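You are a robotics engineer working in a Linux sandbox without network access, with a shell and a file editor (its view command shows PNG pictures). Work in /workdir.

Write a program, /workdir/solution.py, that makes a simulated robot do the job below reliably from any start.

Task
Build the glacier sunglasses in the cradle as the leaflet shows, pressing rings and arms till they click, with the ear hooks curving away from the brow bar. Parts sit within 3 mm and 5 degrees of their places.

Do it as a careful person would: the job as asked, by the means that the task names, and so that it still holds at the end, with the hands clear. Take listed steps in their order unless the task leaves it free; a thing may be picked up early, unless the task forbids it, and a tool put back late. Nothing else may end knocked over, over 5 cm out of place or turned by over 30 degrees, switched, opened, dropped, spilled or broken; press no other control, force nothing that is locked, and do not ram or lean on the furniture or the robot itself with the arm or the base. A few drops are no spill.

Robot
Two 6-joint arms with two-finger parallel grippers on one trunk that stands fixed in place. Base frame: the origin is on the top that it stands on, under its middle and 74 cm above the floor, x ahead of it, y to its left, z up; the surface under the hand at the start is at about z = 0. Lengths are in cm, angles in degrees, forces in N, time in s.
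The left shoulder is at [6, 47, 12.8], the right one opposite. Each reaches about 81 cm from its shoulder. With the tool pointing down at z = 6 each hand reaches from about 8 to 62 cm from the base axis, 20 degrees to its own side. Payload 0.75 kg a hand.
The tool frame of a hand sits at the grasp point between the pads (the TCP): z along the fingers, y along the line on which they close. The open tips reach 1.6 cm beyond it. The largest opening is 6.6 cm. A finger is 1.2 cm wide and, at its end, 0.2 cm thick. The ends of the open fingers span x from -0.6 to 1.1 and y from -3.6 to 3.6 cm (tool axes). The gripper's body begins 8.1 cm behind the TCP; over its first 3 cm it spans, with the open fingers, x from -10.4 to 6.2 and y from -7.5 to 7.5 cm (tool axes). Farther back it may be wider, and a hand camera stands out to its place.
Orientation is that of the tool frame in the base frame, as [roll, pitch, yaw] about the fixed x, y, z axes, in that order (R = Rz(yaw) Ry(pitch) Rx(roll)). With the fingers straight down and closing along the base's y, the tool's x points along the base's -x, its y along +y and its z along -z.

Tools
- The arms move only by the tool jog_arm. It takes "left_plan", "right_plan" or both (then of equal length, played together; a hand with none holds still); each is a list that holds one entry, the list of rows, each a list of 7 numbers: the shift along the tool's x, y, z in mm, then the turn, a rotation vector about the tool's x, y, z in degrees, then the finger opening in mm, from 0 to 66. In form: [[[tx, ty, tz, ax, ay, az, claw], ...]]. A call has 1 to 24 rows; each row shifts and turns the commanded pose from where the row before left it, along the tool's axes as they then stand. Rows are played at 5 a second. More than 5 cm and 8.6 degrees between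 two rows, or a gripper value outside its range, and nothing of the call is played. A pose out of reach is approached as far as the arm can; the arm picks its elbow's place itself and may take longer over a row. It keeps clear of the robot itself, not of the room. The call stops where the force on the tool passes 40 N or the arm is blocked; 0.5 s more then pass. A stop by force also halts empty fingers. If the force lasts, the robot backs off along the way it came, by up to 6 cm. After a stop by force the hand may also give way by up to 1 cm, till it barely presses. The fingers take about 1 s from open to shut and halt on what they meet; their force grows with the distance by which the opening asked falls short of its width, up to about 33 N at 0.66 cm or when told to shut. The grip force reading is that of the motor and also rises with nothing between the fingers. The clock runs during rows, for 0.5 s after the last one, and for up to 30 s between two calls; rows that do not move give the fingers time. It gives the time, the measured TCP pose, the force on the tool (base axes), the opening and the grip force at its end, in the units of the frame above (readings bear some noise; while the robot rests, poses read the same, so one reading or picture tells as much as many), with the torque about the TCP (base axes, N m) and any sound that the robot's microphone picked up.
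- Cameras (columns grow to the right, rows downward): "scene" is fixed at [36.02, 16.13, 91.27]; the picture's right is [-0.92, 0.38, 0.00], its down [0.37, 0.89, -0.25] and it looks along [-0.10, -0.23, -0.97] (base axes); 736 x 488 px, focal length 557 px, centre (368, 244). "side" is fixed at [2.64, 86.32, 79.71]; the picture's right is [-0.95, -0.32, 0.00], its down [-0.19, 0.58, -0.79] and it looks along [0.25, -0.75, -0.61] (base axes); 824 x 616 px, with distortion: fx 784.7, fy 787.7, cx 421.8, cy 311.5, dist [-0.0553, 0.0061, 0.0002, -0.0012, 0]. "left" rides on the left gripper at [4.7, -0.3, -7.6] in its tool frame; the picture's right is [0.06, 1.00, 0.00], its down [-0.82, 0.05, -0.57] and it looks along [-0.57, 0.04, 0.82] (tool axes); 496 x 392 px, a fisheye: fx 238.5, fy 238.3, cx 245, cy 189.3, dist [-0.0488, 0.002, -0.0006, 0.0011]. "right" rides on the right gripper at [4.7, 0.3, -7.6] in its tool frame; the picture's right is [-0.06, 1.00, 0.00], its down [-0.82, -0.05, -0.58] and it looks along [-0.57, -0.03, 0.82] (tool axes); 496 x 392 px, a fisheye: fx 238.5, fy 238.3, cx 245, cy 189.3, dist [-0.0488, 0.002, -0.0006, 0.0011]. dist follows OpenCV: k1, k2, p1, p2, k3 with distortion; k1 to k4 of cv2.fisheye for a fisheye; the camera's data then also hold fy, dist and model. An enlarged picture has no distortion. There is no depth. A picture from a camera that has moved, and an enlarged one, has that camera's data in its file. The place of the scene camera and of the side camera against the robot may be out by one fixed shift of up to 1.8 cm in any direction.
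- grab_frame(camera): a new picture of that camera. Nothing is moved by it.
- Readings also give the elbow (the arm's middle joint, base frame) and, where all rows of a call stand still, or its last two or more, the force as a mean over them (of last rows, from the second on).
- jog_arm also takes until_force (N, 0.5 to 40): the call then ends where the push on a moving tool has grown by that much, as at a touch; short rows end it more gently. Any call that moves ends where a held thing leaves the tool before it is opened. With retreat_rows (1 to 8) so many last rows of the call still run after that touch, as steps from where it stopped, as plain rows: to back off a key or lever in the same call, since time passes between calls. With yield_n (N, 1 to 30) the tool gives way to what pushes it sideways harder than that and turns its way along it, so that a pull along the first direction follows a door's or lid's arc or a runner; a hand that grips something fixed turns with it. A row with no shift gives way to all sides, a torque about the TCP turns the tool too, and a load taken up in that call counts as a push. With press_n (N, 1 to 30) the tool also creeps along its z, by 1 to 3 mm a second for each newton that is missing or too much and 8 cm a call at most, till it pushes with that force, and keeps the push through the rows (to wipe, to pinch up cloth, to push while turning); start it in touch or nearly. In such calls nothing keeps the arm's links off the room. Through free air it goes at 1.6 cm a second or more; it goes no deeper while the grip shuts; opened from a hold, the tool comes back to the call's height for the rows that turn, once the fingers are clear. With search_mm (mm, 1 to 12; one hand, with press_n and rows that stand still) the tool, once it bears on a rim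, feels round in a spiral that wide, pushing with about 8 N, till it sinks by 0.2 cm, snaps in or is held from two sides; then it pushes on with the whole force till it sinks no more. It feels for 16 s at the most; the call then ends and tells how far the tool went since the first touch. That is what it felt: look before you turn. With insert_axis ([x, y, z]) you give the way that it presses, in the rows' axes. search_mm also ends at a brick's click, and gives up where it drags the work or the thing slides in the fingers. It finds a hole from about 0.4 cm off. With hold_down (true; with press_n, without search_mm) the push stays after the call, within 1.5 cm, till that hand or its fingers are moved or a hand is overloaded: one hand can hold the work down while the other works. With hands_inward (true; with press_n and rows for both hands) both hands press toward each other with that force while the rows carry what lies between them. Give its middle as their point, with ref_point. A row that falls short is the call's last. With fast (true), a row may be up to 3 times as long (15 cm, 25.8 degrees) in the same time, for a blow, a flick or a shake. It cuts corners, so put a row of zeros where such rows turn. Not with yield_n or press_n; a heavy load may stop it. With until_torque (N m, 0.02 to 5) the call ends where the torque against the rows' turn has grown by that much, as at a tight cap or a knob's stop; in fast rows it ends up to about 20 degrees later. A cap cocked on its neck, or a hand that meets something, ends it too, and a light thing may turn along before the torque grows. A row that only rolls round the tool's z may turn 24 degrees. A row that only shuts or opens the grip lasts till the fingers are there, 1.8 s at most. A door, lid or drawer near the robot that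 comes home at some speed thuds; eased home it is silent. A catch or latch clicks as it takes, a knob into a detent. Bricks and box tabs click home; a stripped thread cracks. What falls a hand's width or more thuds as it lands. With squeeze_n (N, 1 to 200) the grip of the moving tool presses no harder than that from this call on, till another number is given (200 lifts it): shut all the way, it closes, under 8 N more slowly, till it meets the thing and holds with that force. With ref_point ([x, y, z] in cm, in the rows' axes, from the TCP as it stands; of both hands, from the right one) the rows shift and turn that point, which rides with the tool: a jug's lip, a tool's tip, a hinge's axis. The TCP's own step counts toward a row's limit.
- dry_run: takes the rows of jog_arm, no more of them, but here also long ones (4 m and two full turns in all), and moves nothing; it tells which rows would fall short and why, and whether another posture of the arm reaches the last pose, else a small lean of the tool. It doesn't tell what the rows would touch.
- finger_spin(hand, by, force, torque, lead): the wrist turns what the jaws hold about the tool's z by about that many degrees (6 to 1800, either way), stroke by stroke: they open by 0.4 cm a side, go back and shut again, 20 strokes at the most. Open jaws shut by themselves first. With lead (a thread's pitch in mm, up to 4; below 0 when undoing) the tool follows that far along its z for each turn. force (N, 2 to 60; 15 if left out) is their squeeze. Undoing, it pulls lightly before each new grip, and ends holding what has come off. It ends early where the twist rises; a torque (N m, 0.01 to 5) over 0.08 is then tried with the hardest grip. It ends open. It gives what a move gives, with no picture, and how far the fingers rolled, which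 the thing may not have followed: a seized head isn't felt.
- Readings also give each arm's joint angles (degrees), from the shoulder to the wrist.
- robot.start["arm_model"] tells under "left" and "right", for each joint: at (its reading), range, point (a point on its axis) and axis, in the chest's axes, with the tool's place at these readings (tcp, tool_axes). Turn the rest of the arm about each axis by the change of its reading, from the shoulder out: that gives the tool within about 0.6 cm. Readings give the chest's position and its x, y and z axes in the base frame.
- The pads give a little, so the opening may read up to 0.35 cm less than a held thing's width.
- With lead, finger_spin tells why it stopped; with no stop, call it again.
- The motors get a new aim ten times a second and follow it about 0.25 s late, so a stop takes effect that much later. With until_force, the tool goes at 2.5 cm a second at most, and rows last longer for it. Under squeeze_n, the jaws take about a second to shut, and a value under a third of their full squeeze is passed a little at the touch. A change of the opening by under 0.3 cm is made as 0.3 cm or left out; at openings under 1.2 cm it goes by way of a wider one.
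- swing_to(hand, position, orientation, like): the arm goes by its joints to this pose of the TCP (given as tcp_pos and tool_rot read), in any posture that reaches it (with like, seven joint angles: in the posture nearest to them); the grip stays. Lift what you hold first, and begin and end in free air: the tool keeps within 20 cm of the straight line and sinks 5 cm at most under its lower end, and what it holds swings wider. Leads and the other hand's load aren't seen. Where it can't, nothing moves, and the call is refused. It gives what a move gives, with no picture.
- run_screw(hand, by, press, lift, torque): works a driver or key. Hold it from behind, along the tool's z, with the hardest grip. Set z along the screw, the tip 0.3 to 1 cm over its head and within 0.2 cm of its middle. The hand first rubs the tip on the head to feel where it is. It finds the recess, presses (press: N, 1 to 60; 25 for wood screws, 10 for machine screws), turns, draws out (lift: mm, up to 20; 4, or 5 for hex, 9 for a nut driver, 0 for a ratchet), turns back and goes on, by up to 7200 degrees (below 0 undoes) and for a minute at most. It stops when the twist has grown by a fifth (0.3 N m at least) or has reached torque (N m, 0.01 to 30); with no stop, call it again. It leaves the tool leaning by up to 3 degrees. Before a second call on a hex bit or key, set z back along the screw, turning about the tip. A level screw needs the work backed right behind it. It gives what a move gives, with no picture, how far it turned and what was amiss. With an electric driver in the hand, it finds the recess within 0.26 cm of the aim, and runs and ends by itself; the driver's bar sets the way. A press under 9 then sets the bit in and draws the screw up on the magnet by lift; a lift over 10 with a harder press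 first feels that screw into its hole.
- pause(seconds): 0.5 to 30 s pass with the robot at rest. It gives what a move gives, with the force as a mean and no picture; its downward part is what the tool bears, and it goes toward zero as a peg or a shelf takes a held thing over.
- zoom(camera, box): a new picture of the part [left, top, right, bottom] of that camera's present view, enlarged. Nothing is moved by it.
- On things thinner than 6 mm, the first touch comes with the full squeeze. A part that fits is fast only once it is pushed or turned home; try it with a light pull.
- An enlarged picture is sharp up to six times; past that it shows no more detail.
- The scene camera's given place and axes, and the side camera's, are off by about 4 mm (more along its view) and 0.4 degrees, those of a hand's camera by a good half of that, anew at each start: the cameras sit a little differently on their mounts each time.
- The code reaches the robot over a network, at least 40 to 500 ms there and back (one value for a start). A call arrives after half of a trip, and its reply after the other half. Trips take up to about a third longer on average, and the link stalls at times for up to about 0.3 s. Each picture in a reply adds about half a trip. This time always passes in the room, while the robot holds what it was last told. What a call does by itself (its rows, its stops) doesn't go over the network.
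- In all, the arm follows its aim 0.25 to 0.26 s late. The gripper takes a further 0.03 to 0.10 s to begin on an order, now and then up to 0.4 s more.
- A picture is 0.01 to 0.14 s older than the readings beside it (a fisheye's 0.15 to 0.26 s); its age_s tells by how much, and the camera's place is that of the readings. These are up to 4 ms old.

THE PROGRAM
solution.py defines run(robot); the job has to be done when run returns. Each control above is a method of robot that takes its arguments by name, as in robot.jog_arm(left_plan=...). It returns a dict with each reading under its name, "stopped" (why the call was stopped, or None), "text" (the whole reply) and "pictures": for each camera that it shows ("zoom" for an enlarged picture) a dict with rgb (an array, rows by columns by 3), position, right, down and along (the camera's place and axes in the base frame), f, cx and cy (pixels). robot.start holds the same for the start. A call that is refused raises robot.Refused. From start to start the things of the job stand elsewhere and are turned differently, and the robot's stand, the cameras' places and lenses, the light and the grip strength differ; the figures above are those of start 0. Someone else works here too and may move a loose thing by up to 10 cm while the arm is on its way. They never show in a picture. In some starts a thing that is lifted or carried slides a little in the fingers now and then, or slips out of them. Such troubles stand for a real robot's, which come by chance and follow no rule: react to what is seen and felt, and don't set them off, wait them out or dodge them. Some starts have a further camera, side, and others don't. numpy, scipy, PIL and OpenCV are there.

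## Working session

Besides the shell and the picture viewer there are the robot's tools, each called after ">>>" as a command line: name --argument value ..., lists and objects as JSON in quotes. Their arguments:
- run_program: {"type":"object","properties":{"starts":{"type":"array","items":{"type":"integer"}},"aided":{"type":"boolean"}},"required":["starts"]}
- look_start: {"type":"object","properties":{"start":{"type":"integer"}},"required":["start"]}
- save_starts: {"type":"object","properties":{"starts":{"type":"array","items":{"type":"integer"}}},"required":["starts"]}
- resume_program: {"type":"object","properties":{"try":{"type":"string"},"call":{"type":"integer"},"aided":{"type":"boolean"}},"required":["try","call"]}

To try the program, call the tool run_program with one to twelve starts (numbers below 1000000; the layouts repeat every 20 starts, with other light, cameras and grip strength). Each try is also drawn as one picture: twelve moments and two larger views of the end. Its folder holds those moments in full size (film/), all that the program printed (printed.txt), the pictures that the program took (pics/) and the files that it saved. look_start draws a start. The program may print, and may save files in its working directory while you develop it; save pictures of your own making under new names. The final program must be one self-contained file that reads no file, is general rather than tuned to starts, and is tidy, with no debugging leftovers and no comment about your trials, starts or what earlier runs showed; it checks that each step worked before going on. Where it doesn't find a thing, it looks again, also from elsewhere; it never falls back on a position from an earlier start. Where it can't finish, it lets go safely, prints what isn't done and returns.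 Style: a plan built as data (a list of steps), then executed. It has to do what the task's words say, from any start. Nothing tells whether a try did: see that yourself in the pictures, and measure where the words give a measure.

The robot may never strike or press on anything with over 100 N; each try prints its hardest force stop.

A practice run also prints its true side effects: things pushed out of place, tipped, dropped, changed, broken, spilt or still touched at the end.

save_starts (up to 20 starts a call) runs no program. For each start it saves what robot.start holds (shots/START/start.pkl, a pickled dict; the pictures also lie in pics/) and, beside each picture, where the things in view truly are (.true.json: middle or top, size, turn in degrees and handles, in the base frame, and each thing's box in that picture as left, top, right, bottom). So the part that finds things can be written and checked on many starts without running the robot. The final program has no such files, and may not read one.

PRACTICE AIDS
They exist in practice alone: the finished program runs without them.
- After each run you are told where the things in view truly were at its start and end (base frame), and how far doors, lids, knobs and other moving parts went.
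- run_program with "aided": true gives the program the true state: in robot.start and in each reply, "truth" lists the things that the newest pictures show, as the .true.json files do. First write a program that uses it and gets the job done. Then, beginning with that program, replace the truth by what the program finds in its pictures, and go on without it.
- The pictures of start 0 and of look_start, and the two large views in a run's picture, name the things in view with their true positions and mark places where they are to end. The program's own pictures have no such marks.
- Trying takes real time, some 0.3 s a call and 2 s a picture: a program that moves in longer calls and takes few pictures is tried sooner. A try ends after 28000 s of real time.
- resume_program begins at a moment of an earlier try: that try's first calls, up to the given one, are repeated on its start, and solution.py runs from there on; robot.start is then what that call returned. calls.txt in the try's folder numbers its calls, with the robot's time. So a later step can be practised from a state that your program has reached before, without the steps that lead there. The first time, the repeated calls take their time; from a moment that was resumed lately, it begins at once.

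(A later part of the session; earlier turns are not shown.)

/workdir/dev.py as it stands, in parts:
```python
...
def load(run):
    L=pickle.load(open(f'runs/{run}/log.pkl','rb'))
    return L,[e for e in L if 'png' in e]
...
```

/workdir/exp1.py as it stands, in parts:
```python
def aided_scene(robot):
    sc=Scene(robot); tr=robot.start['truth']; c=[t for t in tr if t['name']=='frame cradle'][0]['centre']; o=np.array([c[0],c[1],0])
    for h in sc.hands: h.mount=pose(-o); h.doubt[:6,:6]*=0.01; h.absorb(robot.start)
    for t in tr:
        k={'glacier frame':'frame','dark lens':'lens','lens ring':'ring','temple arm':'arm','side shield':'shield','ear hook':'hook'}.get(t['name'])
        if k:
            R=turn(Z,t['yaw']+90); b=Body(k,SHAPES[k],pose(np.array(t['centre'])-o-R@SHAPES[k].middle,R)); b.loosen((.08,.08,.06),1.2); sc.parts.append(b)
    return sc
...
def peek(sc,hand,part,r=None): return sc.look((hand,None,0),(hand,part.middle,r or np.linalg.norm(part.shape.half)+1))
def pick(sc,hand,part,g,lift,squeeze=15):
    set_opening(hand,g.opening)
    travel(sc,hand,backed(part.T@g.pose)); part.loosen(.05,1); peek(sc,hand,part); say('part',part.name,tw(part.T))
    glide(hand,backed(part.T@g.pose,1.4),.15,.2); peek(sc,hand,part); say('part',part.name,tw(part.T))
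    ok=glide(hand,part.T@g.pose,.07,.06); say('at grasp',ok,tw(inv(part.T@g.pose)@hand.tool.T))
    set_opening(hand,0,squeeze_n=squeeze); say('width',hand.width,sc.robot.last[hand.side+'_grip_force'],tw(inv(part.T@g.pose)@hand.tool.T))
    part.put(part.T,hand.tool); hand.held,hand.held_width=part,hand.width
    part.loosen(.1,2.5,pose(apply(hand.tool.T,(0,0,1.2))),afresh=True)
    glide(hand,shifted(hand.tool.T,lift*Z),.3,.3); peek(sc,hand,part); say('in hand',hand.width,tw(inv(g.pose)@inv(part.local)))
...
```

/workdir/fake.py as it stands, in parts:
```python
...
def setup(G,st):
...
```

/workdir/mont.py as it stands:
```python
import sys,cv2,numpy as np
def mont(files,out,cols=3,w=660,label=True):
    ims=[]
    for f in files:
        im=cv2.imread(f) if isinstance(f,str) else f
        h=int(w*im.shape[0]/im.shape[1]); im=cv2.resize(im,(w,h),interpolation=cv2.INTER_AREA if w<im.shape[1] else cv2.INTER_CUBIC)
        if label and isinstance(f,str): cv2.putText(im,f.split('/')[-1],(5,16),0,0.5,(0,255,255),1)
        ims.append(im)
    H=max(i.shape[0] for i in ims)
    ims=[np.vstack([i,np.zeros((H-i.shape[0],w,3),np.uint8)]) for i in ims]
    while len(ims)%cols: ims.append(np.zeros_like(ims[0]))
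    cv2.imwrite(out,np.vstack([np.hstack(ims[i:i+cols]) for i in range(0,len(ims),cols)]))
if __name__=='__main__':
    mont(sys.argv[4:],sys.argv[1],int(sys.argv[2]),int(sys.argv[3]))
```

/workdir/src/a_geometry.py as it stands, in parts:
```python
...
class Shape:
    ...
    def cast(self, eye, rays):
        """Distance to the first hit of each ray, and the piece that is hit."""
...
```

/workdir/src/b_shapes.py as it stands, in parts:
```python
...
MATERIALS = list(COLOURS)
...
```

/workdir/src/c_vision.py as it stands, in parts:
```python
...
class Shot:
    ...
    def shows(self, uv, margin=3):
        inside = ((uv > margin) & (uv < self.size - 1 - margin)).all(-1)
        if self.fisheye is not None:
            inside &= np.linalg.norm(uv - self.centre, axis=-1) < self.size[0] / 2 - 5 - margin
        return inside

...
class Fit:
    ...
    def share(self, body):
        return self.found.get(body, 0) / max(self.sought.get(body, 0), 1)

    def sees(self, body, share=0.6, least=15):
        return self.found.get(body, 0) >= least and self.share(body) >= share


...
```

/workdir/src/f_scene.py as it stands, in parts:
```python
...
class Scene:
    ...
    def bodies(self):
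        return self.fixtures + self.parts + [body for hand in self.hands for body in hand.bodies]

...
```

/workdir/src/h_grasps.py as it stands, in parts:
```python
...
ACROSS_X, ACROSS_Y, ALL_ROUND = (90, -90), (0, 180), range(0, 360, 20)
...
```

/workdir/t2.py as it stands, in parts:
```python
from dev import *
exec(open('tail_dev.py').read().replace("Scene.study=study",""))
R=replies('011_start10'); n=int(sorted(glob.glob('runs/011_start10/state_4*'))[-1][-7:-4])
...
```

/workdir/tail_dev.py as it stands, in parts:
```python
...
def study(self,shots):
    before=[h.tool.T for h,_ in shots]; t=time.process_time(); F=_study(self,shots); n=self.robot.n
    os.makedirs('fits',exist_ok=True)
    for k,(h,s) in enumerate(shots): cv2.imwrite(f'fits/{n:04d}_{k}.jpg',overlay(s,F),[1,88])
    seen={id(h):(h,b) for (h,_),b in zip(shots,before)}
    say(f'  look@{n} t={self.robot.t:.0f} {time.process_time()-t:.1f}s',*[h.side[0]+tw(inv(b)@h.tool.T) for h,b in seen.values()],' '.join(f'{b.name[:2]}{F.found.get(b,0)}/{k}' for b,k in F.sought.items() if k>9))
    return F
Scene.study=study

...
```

```bash
cd /workdir && grep -n 'look@' runs/013_start10/dev.txt | awk '{print $2}' | tr '\n' ' '; ls runs/013_start10/pics | sed -n '1,60p' | tr '\n' ' '; ls runs/013_start10/state*
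```

```text
look@9 look@15 look@38 look@42 look@52 look@61 look@69 look@79 look@88 look@100 look@108 look@113 look@131 look@135 look@144 look@157 look@167 look@174 look@185 look@193 look@199 look@209 look@214 look@225 look@239 look@250 look@262 look@272 look@283 look@289 look@296 look@304 look@316 look@325 look@331 look@342 look@347 look@355 look@369 look@374 look@386 look@395 look@403 look@409 look@415 look@430 look@441 488_zoom.json 488_zoom.png 496_right.json 496_right.png 497_zoom.json 497_zoom.png 502_right.json 502_right.png 503_zoom.json 503_zoom.png 526_right.json 526_right.png 527_zoom.json 527_zoom.png 530_right.json 530_right.png 531_zoom.json 531_zoom.png 539_right.json 539_right.png 540_left.json 540_left.png 541_zoom.json 541_zoom.png 542_zoom.json 542_zoom.png 543_zoom.json 543_zoom.png 544_zoom.json 544_zoom.png 548_right.json 548_right.png 549_left.json 549_left.png 550_zoom.json 550_zoom.png 551_zoom.json 551_zoom.png 556_right.json 556_right.png 557_left.json 557_left.png 558_zoom.json 558_zoom.png 559_zoom.json 559_zoom.png 566_right.json 566_right.png 567_left.json 567_left.png 568_zoom.json 568_zoom.png 569_zoom.json 569_zoom.png 576_right.json 576_right.png 577_left.json 577_left.png 578_zoom.json 578_zoom.png runs/013_start10/state_100.pkl
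runs/013_start10/state_185.pkl
runs/013_start10/state_316.pkl
runs/013_start10/state_441.pkl
```

```bash
cd /workdir && python - <<'E'
from mont import mont
r='runs/013_start10/'
mont([r+'fits/0069_2.jpg',r+'fits/0069_3.jpg',r+'pics/543_zoom.png',r+'pics/544_zoom.png',r+'fits/0199_1.jpg',r+'fits/0209_1.jpg',r+'fits/0386_2.jpg',r+'fits/0386_3.jpg'],'pics/m1.png',4,480)
E
```

```text
(no output)
```

View /workdir/pics/m1.png

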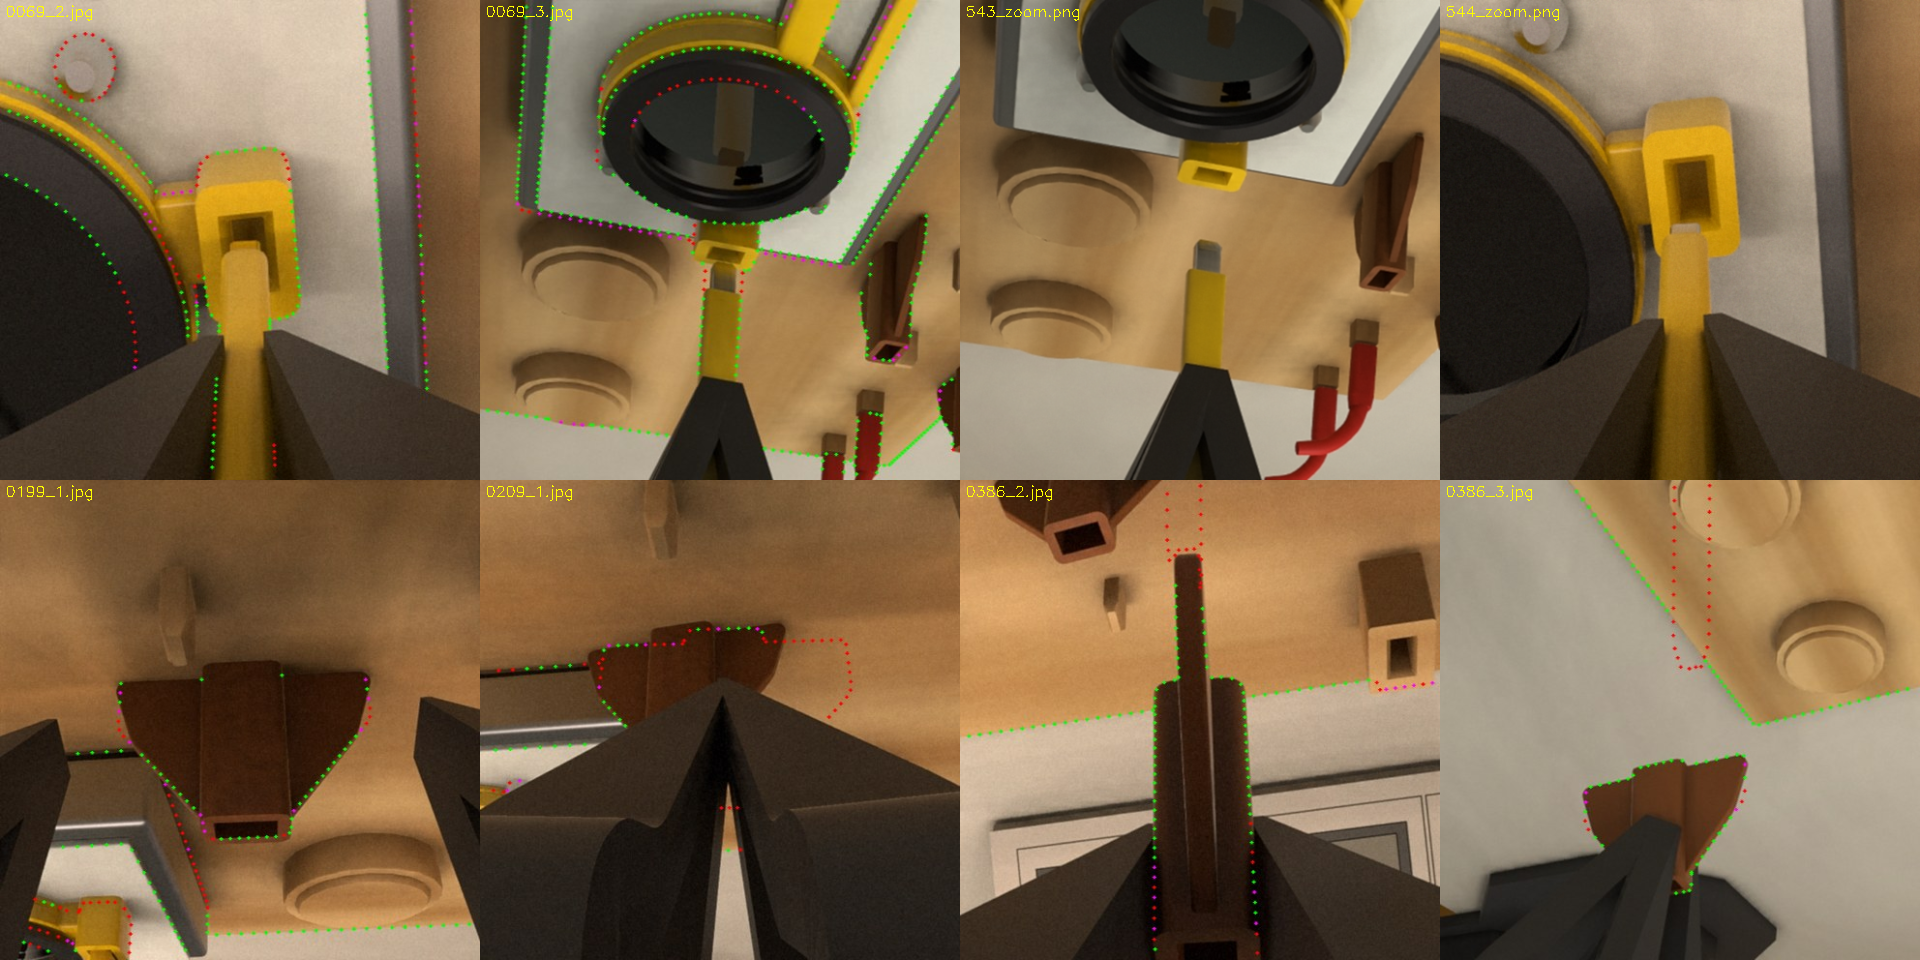

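```bash
cd /workdir
cat > an12.py <<'E'
from dev import *
import fake,json
exec(open('tail_dev.py').read().replace("Scene.study=study",""))
exec(open('exp1.py').read().split('def pick(')[0])
realfit=fit; out=[]
for st in range(20):
    r=fake.setup(globals(),st); fit=realfit; sc=aided_scene(r)
    for h in sc.hands:
        h.doubt[12:,12:]*=9; F=sc.study([(h,h.first_shot)]); s=h.first_shot
        if not F.found: print(st,h.side,'no fit'); continue
        H,W=s.rgb.shape[:2]; uv=np.stack(np.meshgrid(np.arange(W),np.arange(H)),-1).reshape(-1,2).astype(float); B=sc.bodies()
        d,n,m=s.cast(B,uv); m=m.reshape(H,W); n=n.reshape(H,W); ok=s.shows(uv,8).reshape(H,W); e={}
        good=np.isin(n,[k for k,b in enumerate(B) if b not in sc.parts or F.sees(b,.6,5)])
        for k,name in enumerate(MATERIALS):
            mask=cv2.erode(((m==k)&ok&good).astype(np.uint8),np.ones((3,3)) if name in('yellow','red','brown','grey','glass','steel') else np.ones((9,9)))>0
            if mask.sum()>8: e[name]=s.rgb[mask][::max(1,mask.sum()//400)]
        out.append((st,h.side,e,h.base,F.share(sc.board)))
pickle.dump(out,open('cols.pkl','wb'))
E
python an12.py && cat > an13.py <<'E'
import pickle,numpy as np
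np.set_printoptions(precision=2,suppress=True,linewidth=160)
O=pickle.load(open('cols.pkl','rb')); W=np.array([np.median(e['wood'],0) for _,_,e,_,_ in O]); print('wood',W.mean(0),W.min(0),W.max(0),np.log(W[:,:2]/W[:,1:]).std(0),np.log(W[:,:2]/W[:,1:]).min(0),np.log(W[:,:2]/W[:,1:]).max(0)); print(np.round([o[4] for o in O],1))
for m in 'table wood mat steel yellow glass grey brown red finger paper'.split():
    P=np.vstack([e[m]/np.median(e['wood'],0)*(150,115,72) for _,_,e,_,_ in O if m in e]); L=np.log(P+12); f=np.c_[L[:,0]-L[:,1],L[:,1]-L[:,2],L.mean(1)]
    print(m.ljust(7),len(P),np.median(P,0).round(),*np.percentile(f,[5,25,50,75,95],axis=0).T)
E
python an13.py
```

```text
wood [155.34 123.49  81.07] [123.  94.  59.] [208. 153. 112.] [0.04 0.04] [0.16 0.31] [0.38 0.53]
[0.5 0.7 0.7 0.6 0.7 0.7 0.7 0.6 0.6 0.6 0.6 0.7 0.6 0.7 0.6 0.7 0.6 0.6 0.7 0.6 0.6 0.6 0.6 0.6 0.6 0.7 0.6 0.6 0.6 0.7 0.7 0.6 0.6 0.7 0.6 0.7 0.7 0.6 0.7
 0.6]
table   16153 [146. 136. 118.] [-0.08  0.05  0.06  0.07  0.18] [-0.11  0.11  0.13  0.14  0.17] [4.27 4.88 4.98 5.04 5.11]
wood    16232 [150. 115.  72.] [0.2  0.22 0.24 0.26 0.28] [0.36 0.38 0.4  0.43 0.46] [4.52 4.71 4.79 4.85 4.94]
mat     16862 [188. 182. 164.] [-0.    0.02  0.03  0.03  0.04] [0.08 0.09 0.1  0.11 0.13] [5.15 5.22 5.24 5.27 5.31]
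steel   22868 [111. 104.  95.] [0.02 0.04 0.06 0.09 0.21] [0.04 0.07 0.09 0.14 0.36] [4.02 4.4  4.74 5.   5.25]
yellow  13155 [161. 125.  26.] [0.19 0.22 0.24 0.27 0.32] [0.75 1.06 1.27 1.53 2.06] [3.94 4.31 4.56 4.77 4.95]
glass   16700 [15. 14. 10.] [-0.04  0.01  0.05  0.09  0.22] [0.   0.08 0.13 0.17 0.35] [2.6  2.97 3.21 3.33 3.54]
grey    13582 [63. 57. 49.] [0.05 0.07 0.09 0.11 0.19] [0.07 0.09 0.11 0.15 0.27] [3.71 3.98 4.22 4.4  4.54]
brown   6864 [50. 27. 10.] [0.33 0.41 0.46 0.51 0.59] [0.31 0.45 0.54 0.62 0.76] [3.19 3.46 3.63 3.84 4.2 ]
red     1574 [105.  27.  16.] [0.74 1.02 1.13 1.22 1.31] [0.18 0.25 0.31 0.41 0.56] [3.42 3.72 3.92 4.19 4.36]
finger  16107 [24. 22. 19.] [-0.03  0.02  0.05  0.08  0.12] [0.02 0.07 0.1  0.13 0.17] [2.95 3.34 3.51 3.67 4.86]
paper   16107 [158. 146. 127.] [-0.    0.06  0.07  0.08  0.11] [0.1  0.12 0.13 0.15 0.19] [4.35 4.76 5.04 5.14 5.19]
```

```bash
cd /workdir && ls && wc -l src/*.py
```

```text
D1.json
an1.py
an10.py
an11.py
an12.py
an13.py
an2.py
an3.py
an4.py
an5.py
an6.py
an7.py
an8.py
an9.py
build.py
cal1.pkl
calib.py
calib2.py
cols.pkl
dev.py
dump.py
exp1.py
exp2.py
exp_ctrl.py
exp_ctrl2.py
exp_ctrl3.py
fake.py
fv.py
lib0.py
models_p.py
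mont.py
ortho.py
pics
plot.py
poses9.pkl
runs
shots
solution.py
src
start0
t1.py
t2.py
tail_dev.py
trace.py
  197 src/a_geometry.py
   88 src/b_shapes.py
  231 src/c_vision.py
   82 src/d_chain.py
  157 src/e_hand.py
  107 src/f_scene.py
  186 src/g_motion.py
   94 src/h_grasps.py
   93 src/kin0.py
 1235 total
```

```bash
cd /workdir && cat src/a_geometry.py src/b_shapes.py
```

```text
import itertools
import re
from dataclasses import dataclass, field

import cv2
import numpy as np
from scipy.linalg import block_diag
from scipy.spatial import ConvexHull
from scipy.spatial.transform import Rotation

# ---------------------------------------------------------------------------
# Poses (4 x 4 matrices; lengths in cm)
# ---------------------------------------------------------------------------

X, Y, Z = np.eye(3)


def pose(p=(0, 0, 0), R=None):
    T = np.eye(4)
    T[:3, 3] = p
    if R is not None:
        T[:3, :3] = R
    return T


def inv(T):
    return pose(-T[:3, :3].T @ T[:3, 3], T[:3, :3].T)


def apply(T, P):
    return np.asarray(P, float) @ T[:3, :3].T + T[:3, 3]


def rot(v):
    return cv2.Rodrigues(np.array(v, float))[0]


def rotvec(R):
    v = np.array([R[2, 1] - R[1, 2], R[0, 2] - R[2, 0], R[1, 0] - R[0, 1]]) / 2
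    sine, cosine = np.sqrt(v @ v), (R[0, 0] + R[1, 1] + R[2, 2] - 1) / 2
    if cosine < -0.99:
        return Rotation.from_matrix(R).as_rotvec()
    return v * np.arctan2(sine, cosine) / max(sine, 1e-12)


def turn(axis, degrees):
    return rot(np.radians(degrees) * np.asarray(axis, float))


def twist(d):
    """The pose that shifts by d[:3] and turns by the rotation vector d[3:]."""
    return pose(d[:3], rot(d[3:]))


def untwist(T):
    return np.r_[T[:3, 3], rotvec(T[:3, :3])]


def adjoint(T):
    """The matrix that takes a small twist in the frame T to the frame that T is given in."""
    R = T[:3, :3]
    return np.block([[R, np.cross(T[:3, 3], R.T).T], [np.zeros((3, 3)), R]])


def shifted(T, d):
    return pose(d) @ T


def unit(v):
    v = np.asarray(v, float)
    return v / np.maximum(np.linalg.norm(v, axis=-1, keepdims=True), 1e-12)


def nearest_rotation(M):
    u, _, v = np.linalg.svd(M)
    return u @ v


def angle_between(a, b):
    return np.degrees(np.arccos(np.clip(unit(a) @ unit(b), -1, 1)))


def gap(A, B):
    """Distance (cm) and angle (degrees) between two poses."""
    d = untwist(inv(A) @ B)
    return np.linalg.norm(d[:3]), np.degrees(np.linalg.norm(d[3:]))


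def blend(A, B, s):
    return pose(A[:3, 3] + s * (B[:3, 3] - A[:3, 3]),
                rot(s * rotvec(B[:3, :3] @ A[:3, :3].T)) @ A[:3, :3])


def tool_axes(yaw, tilt=0.0):
    """Fingers down, then leaning by tilt toward the compass direction yaw."""
    return turn(Z, yaw) @ turn(Y, -tilt) @ np.diag([-1.0, 1.0, -1.0])


# ---------------------------------------------------------------------------
# Shapes: unions of convex pieces
# ---------------------------------------------------------------------------

class Shape:
    """A rigid shape made of convex pieces, each given as (corner points, material)."""

    def __init__(self, pieces, grain=0.2):
        self.corners = np.vstack([v for v, _ in pieces])
        self.material = np.array([MATERIALS.index(m) for _, m in pieces])
        self.low = np.array([v.min(0) for v, _ in pieces])
        self.high = np.array([v.max(0) for v, _ in pieces])
        self.centre = (self.low + self.high) / 2
        self.radius = np.array([np.linalg.norm(v - c, axis=1).max()
                                for (v, _), c in zip(pieces, self.centre)])
        planes, edges, normals, first = [], [], [], 0
        for k, (v, _) in enumerate(pieces):
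            hull = ConvexHull(v)
            eq = hull.equations
            planes.append(eq[np.unique(eq.round(5) + 0.0, axis=0, return_index=True)[1]])
            for i, (face, neighbours) in enumerate(zip(hull.simplices, hull.neighbors)):
                for n, j in enumerate(neighbours):
                    if j > i and eq[i, :3] @ eq[j, :3] < 0.99995:
                        edges.append([*(np.delete(face, n) + first), k])
                        normals.append([eq[i, :3], eq[j, :3]])
            first += len(v)
        most = max(map(len, planes))
        self.planes = np.array([np.resize(p, (most, 4)) for p in planes])
        self.edges, self.normals = np.array(edges), np.array(normals)
        self.middle = (self.corners.min(0) + self.corners.max(0)) / 2
        self.half = np.ptp(self.corners, axis=0) / 2
        lines = [np.linspace(a, b, 2 + int(np.linalg.norm(b - a) / grain))
                 for a, b in self.corners[self.edges[:, :2]]]
        points = np.vstack([self.corners] + lines)
        self.points = points[np.unique((points / grain).round(), axis=0, return_index=True)[1]]

    def cast(self, eye, rays):
        """Distance to the first hit of each ray, and the piece that is hit."""
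        to = self.centre - eye
        along = rays @ to.T
        near = (to ** 2).sum(1) - along ** 2 < self.radius ** 2
        ray, piece = np.nonzero(near & (along > -self.radius))
        planes = self.planes[piece]
        slope = np.einsum('nkj,nj->nk', planes[..., :3], rays[ray])
        slope[np.abs(slope) < 1e-12] = 1e-12
        t = -(planes[..., :3] @ eye + planes[..., 3]) / slope
        enter = np.where(slope < 0, t, -np.inf).max(1, initial=-np.inf)
        hit = (enter < np.where(slope > 0, t, np.inf).min(1, initial=np.inf)) & (enter > 0)
        order = np.flatnonzero(hit)[np.argsort(-enter[hit])]
        depth, which = np.full(len(rays), np.inf), np.zeros(len(rays), int)
        depth[ray[order]], which[ray[order]] = enter[order], piece[order]
        return depth, which

    def distance(self, P, within=3.0):
        """Rough distance of each point from the shape, negative inside, at most within."""
        out = np.full(len(P), float(within))
        near = np.flatnonzero((np.abs(P - self.middle) < self.half + within).all(1))
        if len(near):
            outside = (np.maximum(P[near, None] - self.high, self.low - P[near, None])).max(2)
            point, piece = np.nonzero(outside < within)
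            planes = self.planes[piece]
            d = np.einsum('nkj,nj->nk', planes[..., :3], P[near[point]]) + planes[..., 3]
            np.minimum.at(out, near[point], np.maximum(d.max(1), outside[point, piece]))
        return out

    def outline(self, eye):
        """Edges that part a face turned toward the eye from one turned away."""
        facing = np.einsum('nkj,nj->nk', self.normals, eye - self.corners[self.edges[:, 0]]) > 0
        return self.edges[facing[:, 0] != facing[:, 1]]


def section(z, wide_x, wide_y, corner=0.0, at=(0, 0)):
    """A level rectangle, with rounded corners if a corner radius is given."""
    arc = [(0, 0)] if corner == 0 else [(0, 1), (0.293, 0.293), (1, 0)]
    return np.array([(at[0] + sx * (wide_x / 2 - a * corner), at[1] + sy * (wide_y / 2 - b * corner), z)
                     for sx in (-1, 1) for sy in (-1, 1) for a, b in arc])


def box(z0, z1, wide_x, wide_y, corner=0.0, at=(0, 0)):
    return np.vstack([section(z, wide_x, wide_y, corner, at) for z in (z0, z1)])


def circle(z, radius, at=(0, 0), n=40):
    a = np.arange(n) * 2 * np.pi / n
    radius *= 1 + (np.pi / n) ** 2 / 3
    return np.c_[at[0] + radius * np.cos(a), at[1] + radius * np.sin(a), np.full(n, z)]


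def disc(z0, z1, radius, at=(0, 0), n=40):
    return np.vstack([circle(z, radius, at, n) for z in (z0, z1)])


def tube(z0, z1, inner, outer, at=(0, 0), n=36):
    rims = np.array([circle(z, r, at, n) for z in (z0, z1) for r in (inner, outer)])
    return [np.vstack([rims[:, i - 1], rims[:, i]]) for i in range(n)]


def of(material, *pieces):
    return [(np.asarray(p, float), material) for p in pieces]
# ---------------------------------------------------------------------------
# What the things look like. The world's frame lies under the cradle's middle,
# with x toward the brow bar's side; each part's frame is upright when it is built in.
# ---------------------------------------------------------------------------

COLOURS = {'room': (135, 133, 122), 'table': (135, 133, 122), 'wood': (150, 115, 72), 'mat': (180, 184, 172),
           'steel': (75, 75, 73), 'yellow': (150, 118, 14), 'glass': (8, 8, 8), 'grey': (42, 41, 40),
           'brown': (62, 32, 14), 'red': (100, 20, 14), 'finger': (26, 24, 21), 'paper': (175, 168, 155)}
SHADE = {'steel': 0.35, 'mat': 0.15, 'glass': 0.4, 'room': 0.4, 'paper': 0.2, 'table': 0.25}
MATERIALS = list(COLOURS)
BOTH = (1, -1)

BOARD_TOP, MAT_TOP = 0.6, 2.6
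RIM_Y, RIM_TOP, LIP_TOP = 3.6, 0.6, 0.2
SOCKET_X, SOCKET_Y, SOCKET_TOP = 0.8, 7.05, 1.2
ARM_LENGTH = 11.5
FINGERTIP = 1.6


def board_shape():
    cradle = np.vstack([section(BOARD_TOP, 9, 18, 0.2), section(2.3, 9, 18, 0.2),
                        section(2.44, 8.88, 17.88, 0.14), section(2.5, 8.6, 17.6)])
    pins = [np.vstack([disc(MAT_TOP, 2.95, 0.3, at, 12), circle(3.2, 0.15, at, 12)])
            for at in itertools.product((2.45, -2.45), (5.52, -5.52))]
    return Shape(
        of('wood', box(0, BOARD_TOP, 20, 54, at=(2.5, 0)),
           *[box(BOARD_TOP, 3.1, 2.0, 1.6, 0.1, (9.7, 3 * s)) for s in BOTH],
           *[disc(BOARD_TOP, 1.6, 2.2, (-2, y), 20) for y in (-13.5, -22.5)],
           *[box(BOARD_TOP, 1.4, 0.8, 0.6, at=(9.1, y)) for y in (-20, -24.5)],
           *[box(BOARD_TOP, 1.9, 0.8, 0.35, at=(8.5, y)) for y in (-10, -15)],
           *[box(BOARD_TOP, 1.5, 6.6, 0.7, at=(8.5, y)) for y in (13, 20)])
        + of('steel', cradle, *pins, *[disc(BOARD_TOP, 1.8, 1.4, (-2, y), 20) for y in (12.5, 21.5)])
        + of('mat', box(2.5, MAT_TOP, 8, 17)), grain=0.3)


def frame_shape():
    pieces = [box(0, 0.5, 0.66, 2.2, at=(0.74, 0)), box(0, 0.33, 0.28, 4.4, at=(2.31, 0))]
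    for s in BOTH:
        pieces += tube(LIP_TOP, RIM_TOP - 0.04, 2.35, 2.75, (0, s * RIM_Y))
        pieces += tube(0, LIP_TOP, 2.08, 2.74, (0, s * RIM_Y))
        pieces += [box(0, SOCKET_TOP, 1.5, 1.0, 0.19, (SOCKET_X, s * SOCKET_Y)),
                   box(0.1, 0.6, 0.8, 0.5, at=(SOCKET_X, s * 6.35))]
    return Shape(of('yellow', *pieces))


def arm_shape():
    blade = np.vstack([box(0, 8.59, 0.89, 0.39, 0.08), section(9.37, 0.43, 0.23, 0.06)])
    tip = np.vstack([box(9.37, ARM_LENGTH - 0.15, 0.4, 0.2, 0.04), section(ARM_LENGTH, 0.22, 0.08)])
    return Shape(of('yellow', blade) + of('steel', tip))


def shield_shape():
    wings = [(s * x, y, z) for s in BOTH for y in (0.1, -0.1) for x, z in ((2.15, 0), (2.15, 1.03), (0.7, 2.79))]
    return Shape(of('brown', box(0, 3.0, 1.39, 0.9, 0.17), wings))


def hook_shape():
    bend = [circle(0, 0.33 - 0.1 * a / 90, n=10) @ turn(Y, -a).T + (-2.19, 0, 1.98) + 2.19 * turn(Y, -a) @ X
            for a in range(0, 91, 15)]
    return Shape(of('red', box(0, 2.14, 0.86, 0.65, 0.17), *map(np.vstack, zip(bend, bend[1:]))))


def finger_shape(side):
    """A finger in the tool's frame, with its pad at y = 0."""
    wedge = [(x, y, FINGERTIP) for x in (-0.45, 0.6) for y in (0, 0.15)]
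    wedge += [(1.72, 0.52, -3.9), (1.72, 2.38, -3.9)] + [(x, y, -5.8) for x in (-2.82, 1.6) for y in (0.69, 2.54)]
    knuckle = [(x, y, z) for y in (0.6, 2.56)
               for x, z in ((1.6, -3.9), (2.35, -4.45), (2.6, -5.1), (2.4, -5.7), (1.8, -6.15), (0, -5))]
    root = box(-8.1, -5.7, 4.7, 1.9, at=(-0.48, 1.62))
    return Shape(of('finger', *[np.array(p) * (1, side, 1) for p in (wedge, knuckle, root)]), grain=0.3)


def palm_shape():
    """The gripper's body with its rail, its cameras and the wrist."""
    return Shape(of('finger', box(-11.2, -8.1, 5.6, 15, at=(-0.4, 0)), box(-10.5, -7.5, 4, 2.8, at=(4.3, 0)),
                    box(-13.5, -8.1, 5.5, 5, at=(-8.2, 0)), box(-14, -10.5, 7, 4, at=(-4.5, 0)),
                    box(-23, -11, 6.5, 7.5)), grain=0.8)


SHAPES = {
    'board': board_shape(), 'frame': frame_shape(), 'arm': arm_shape(), 'shield': shield_shape(),
    'hook': hook_shape(), 'lens': Shape(of('glass', disc(0, 0.2, 2.25, n=48))),
    'ring': Shape(of('grey', *tube(0.33, 0.5, 2.05, 2.64), *tube(0, 0.33, 2.07, 2.28))),
    'table': Shape(of('table', box(-2, 0, 80, 150)), grain=50),
    'leaflet': Shape(of('paper', np.vstack([section(0, 20, 56, at=(26, 0)), section(27, 1, 56, at=(35, 0))])), grain=3),
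    'finger+': finger_shape(1), 'finger-': finger_shape(-1), 'palm': palm_shape(),
    'forearm': Shape(of('finger', box(-33, 0, 6, 6)), grain=2),
}
```

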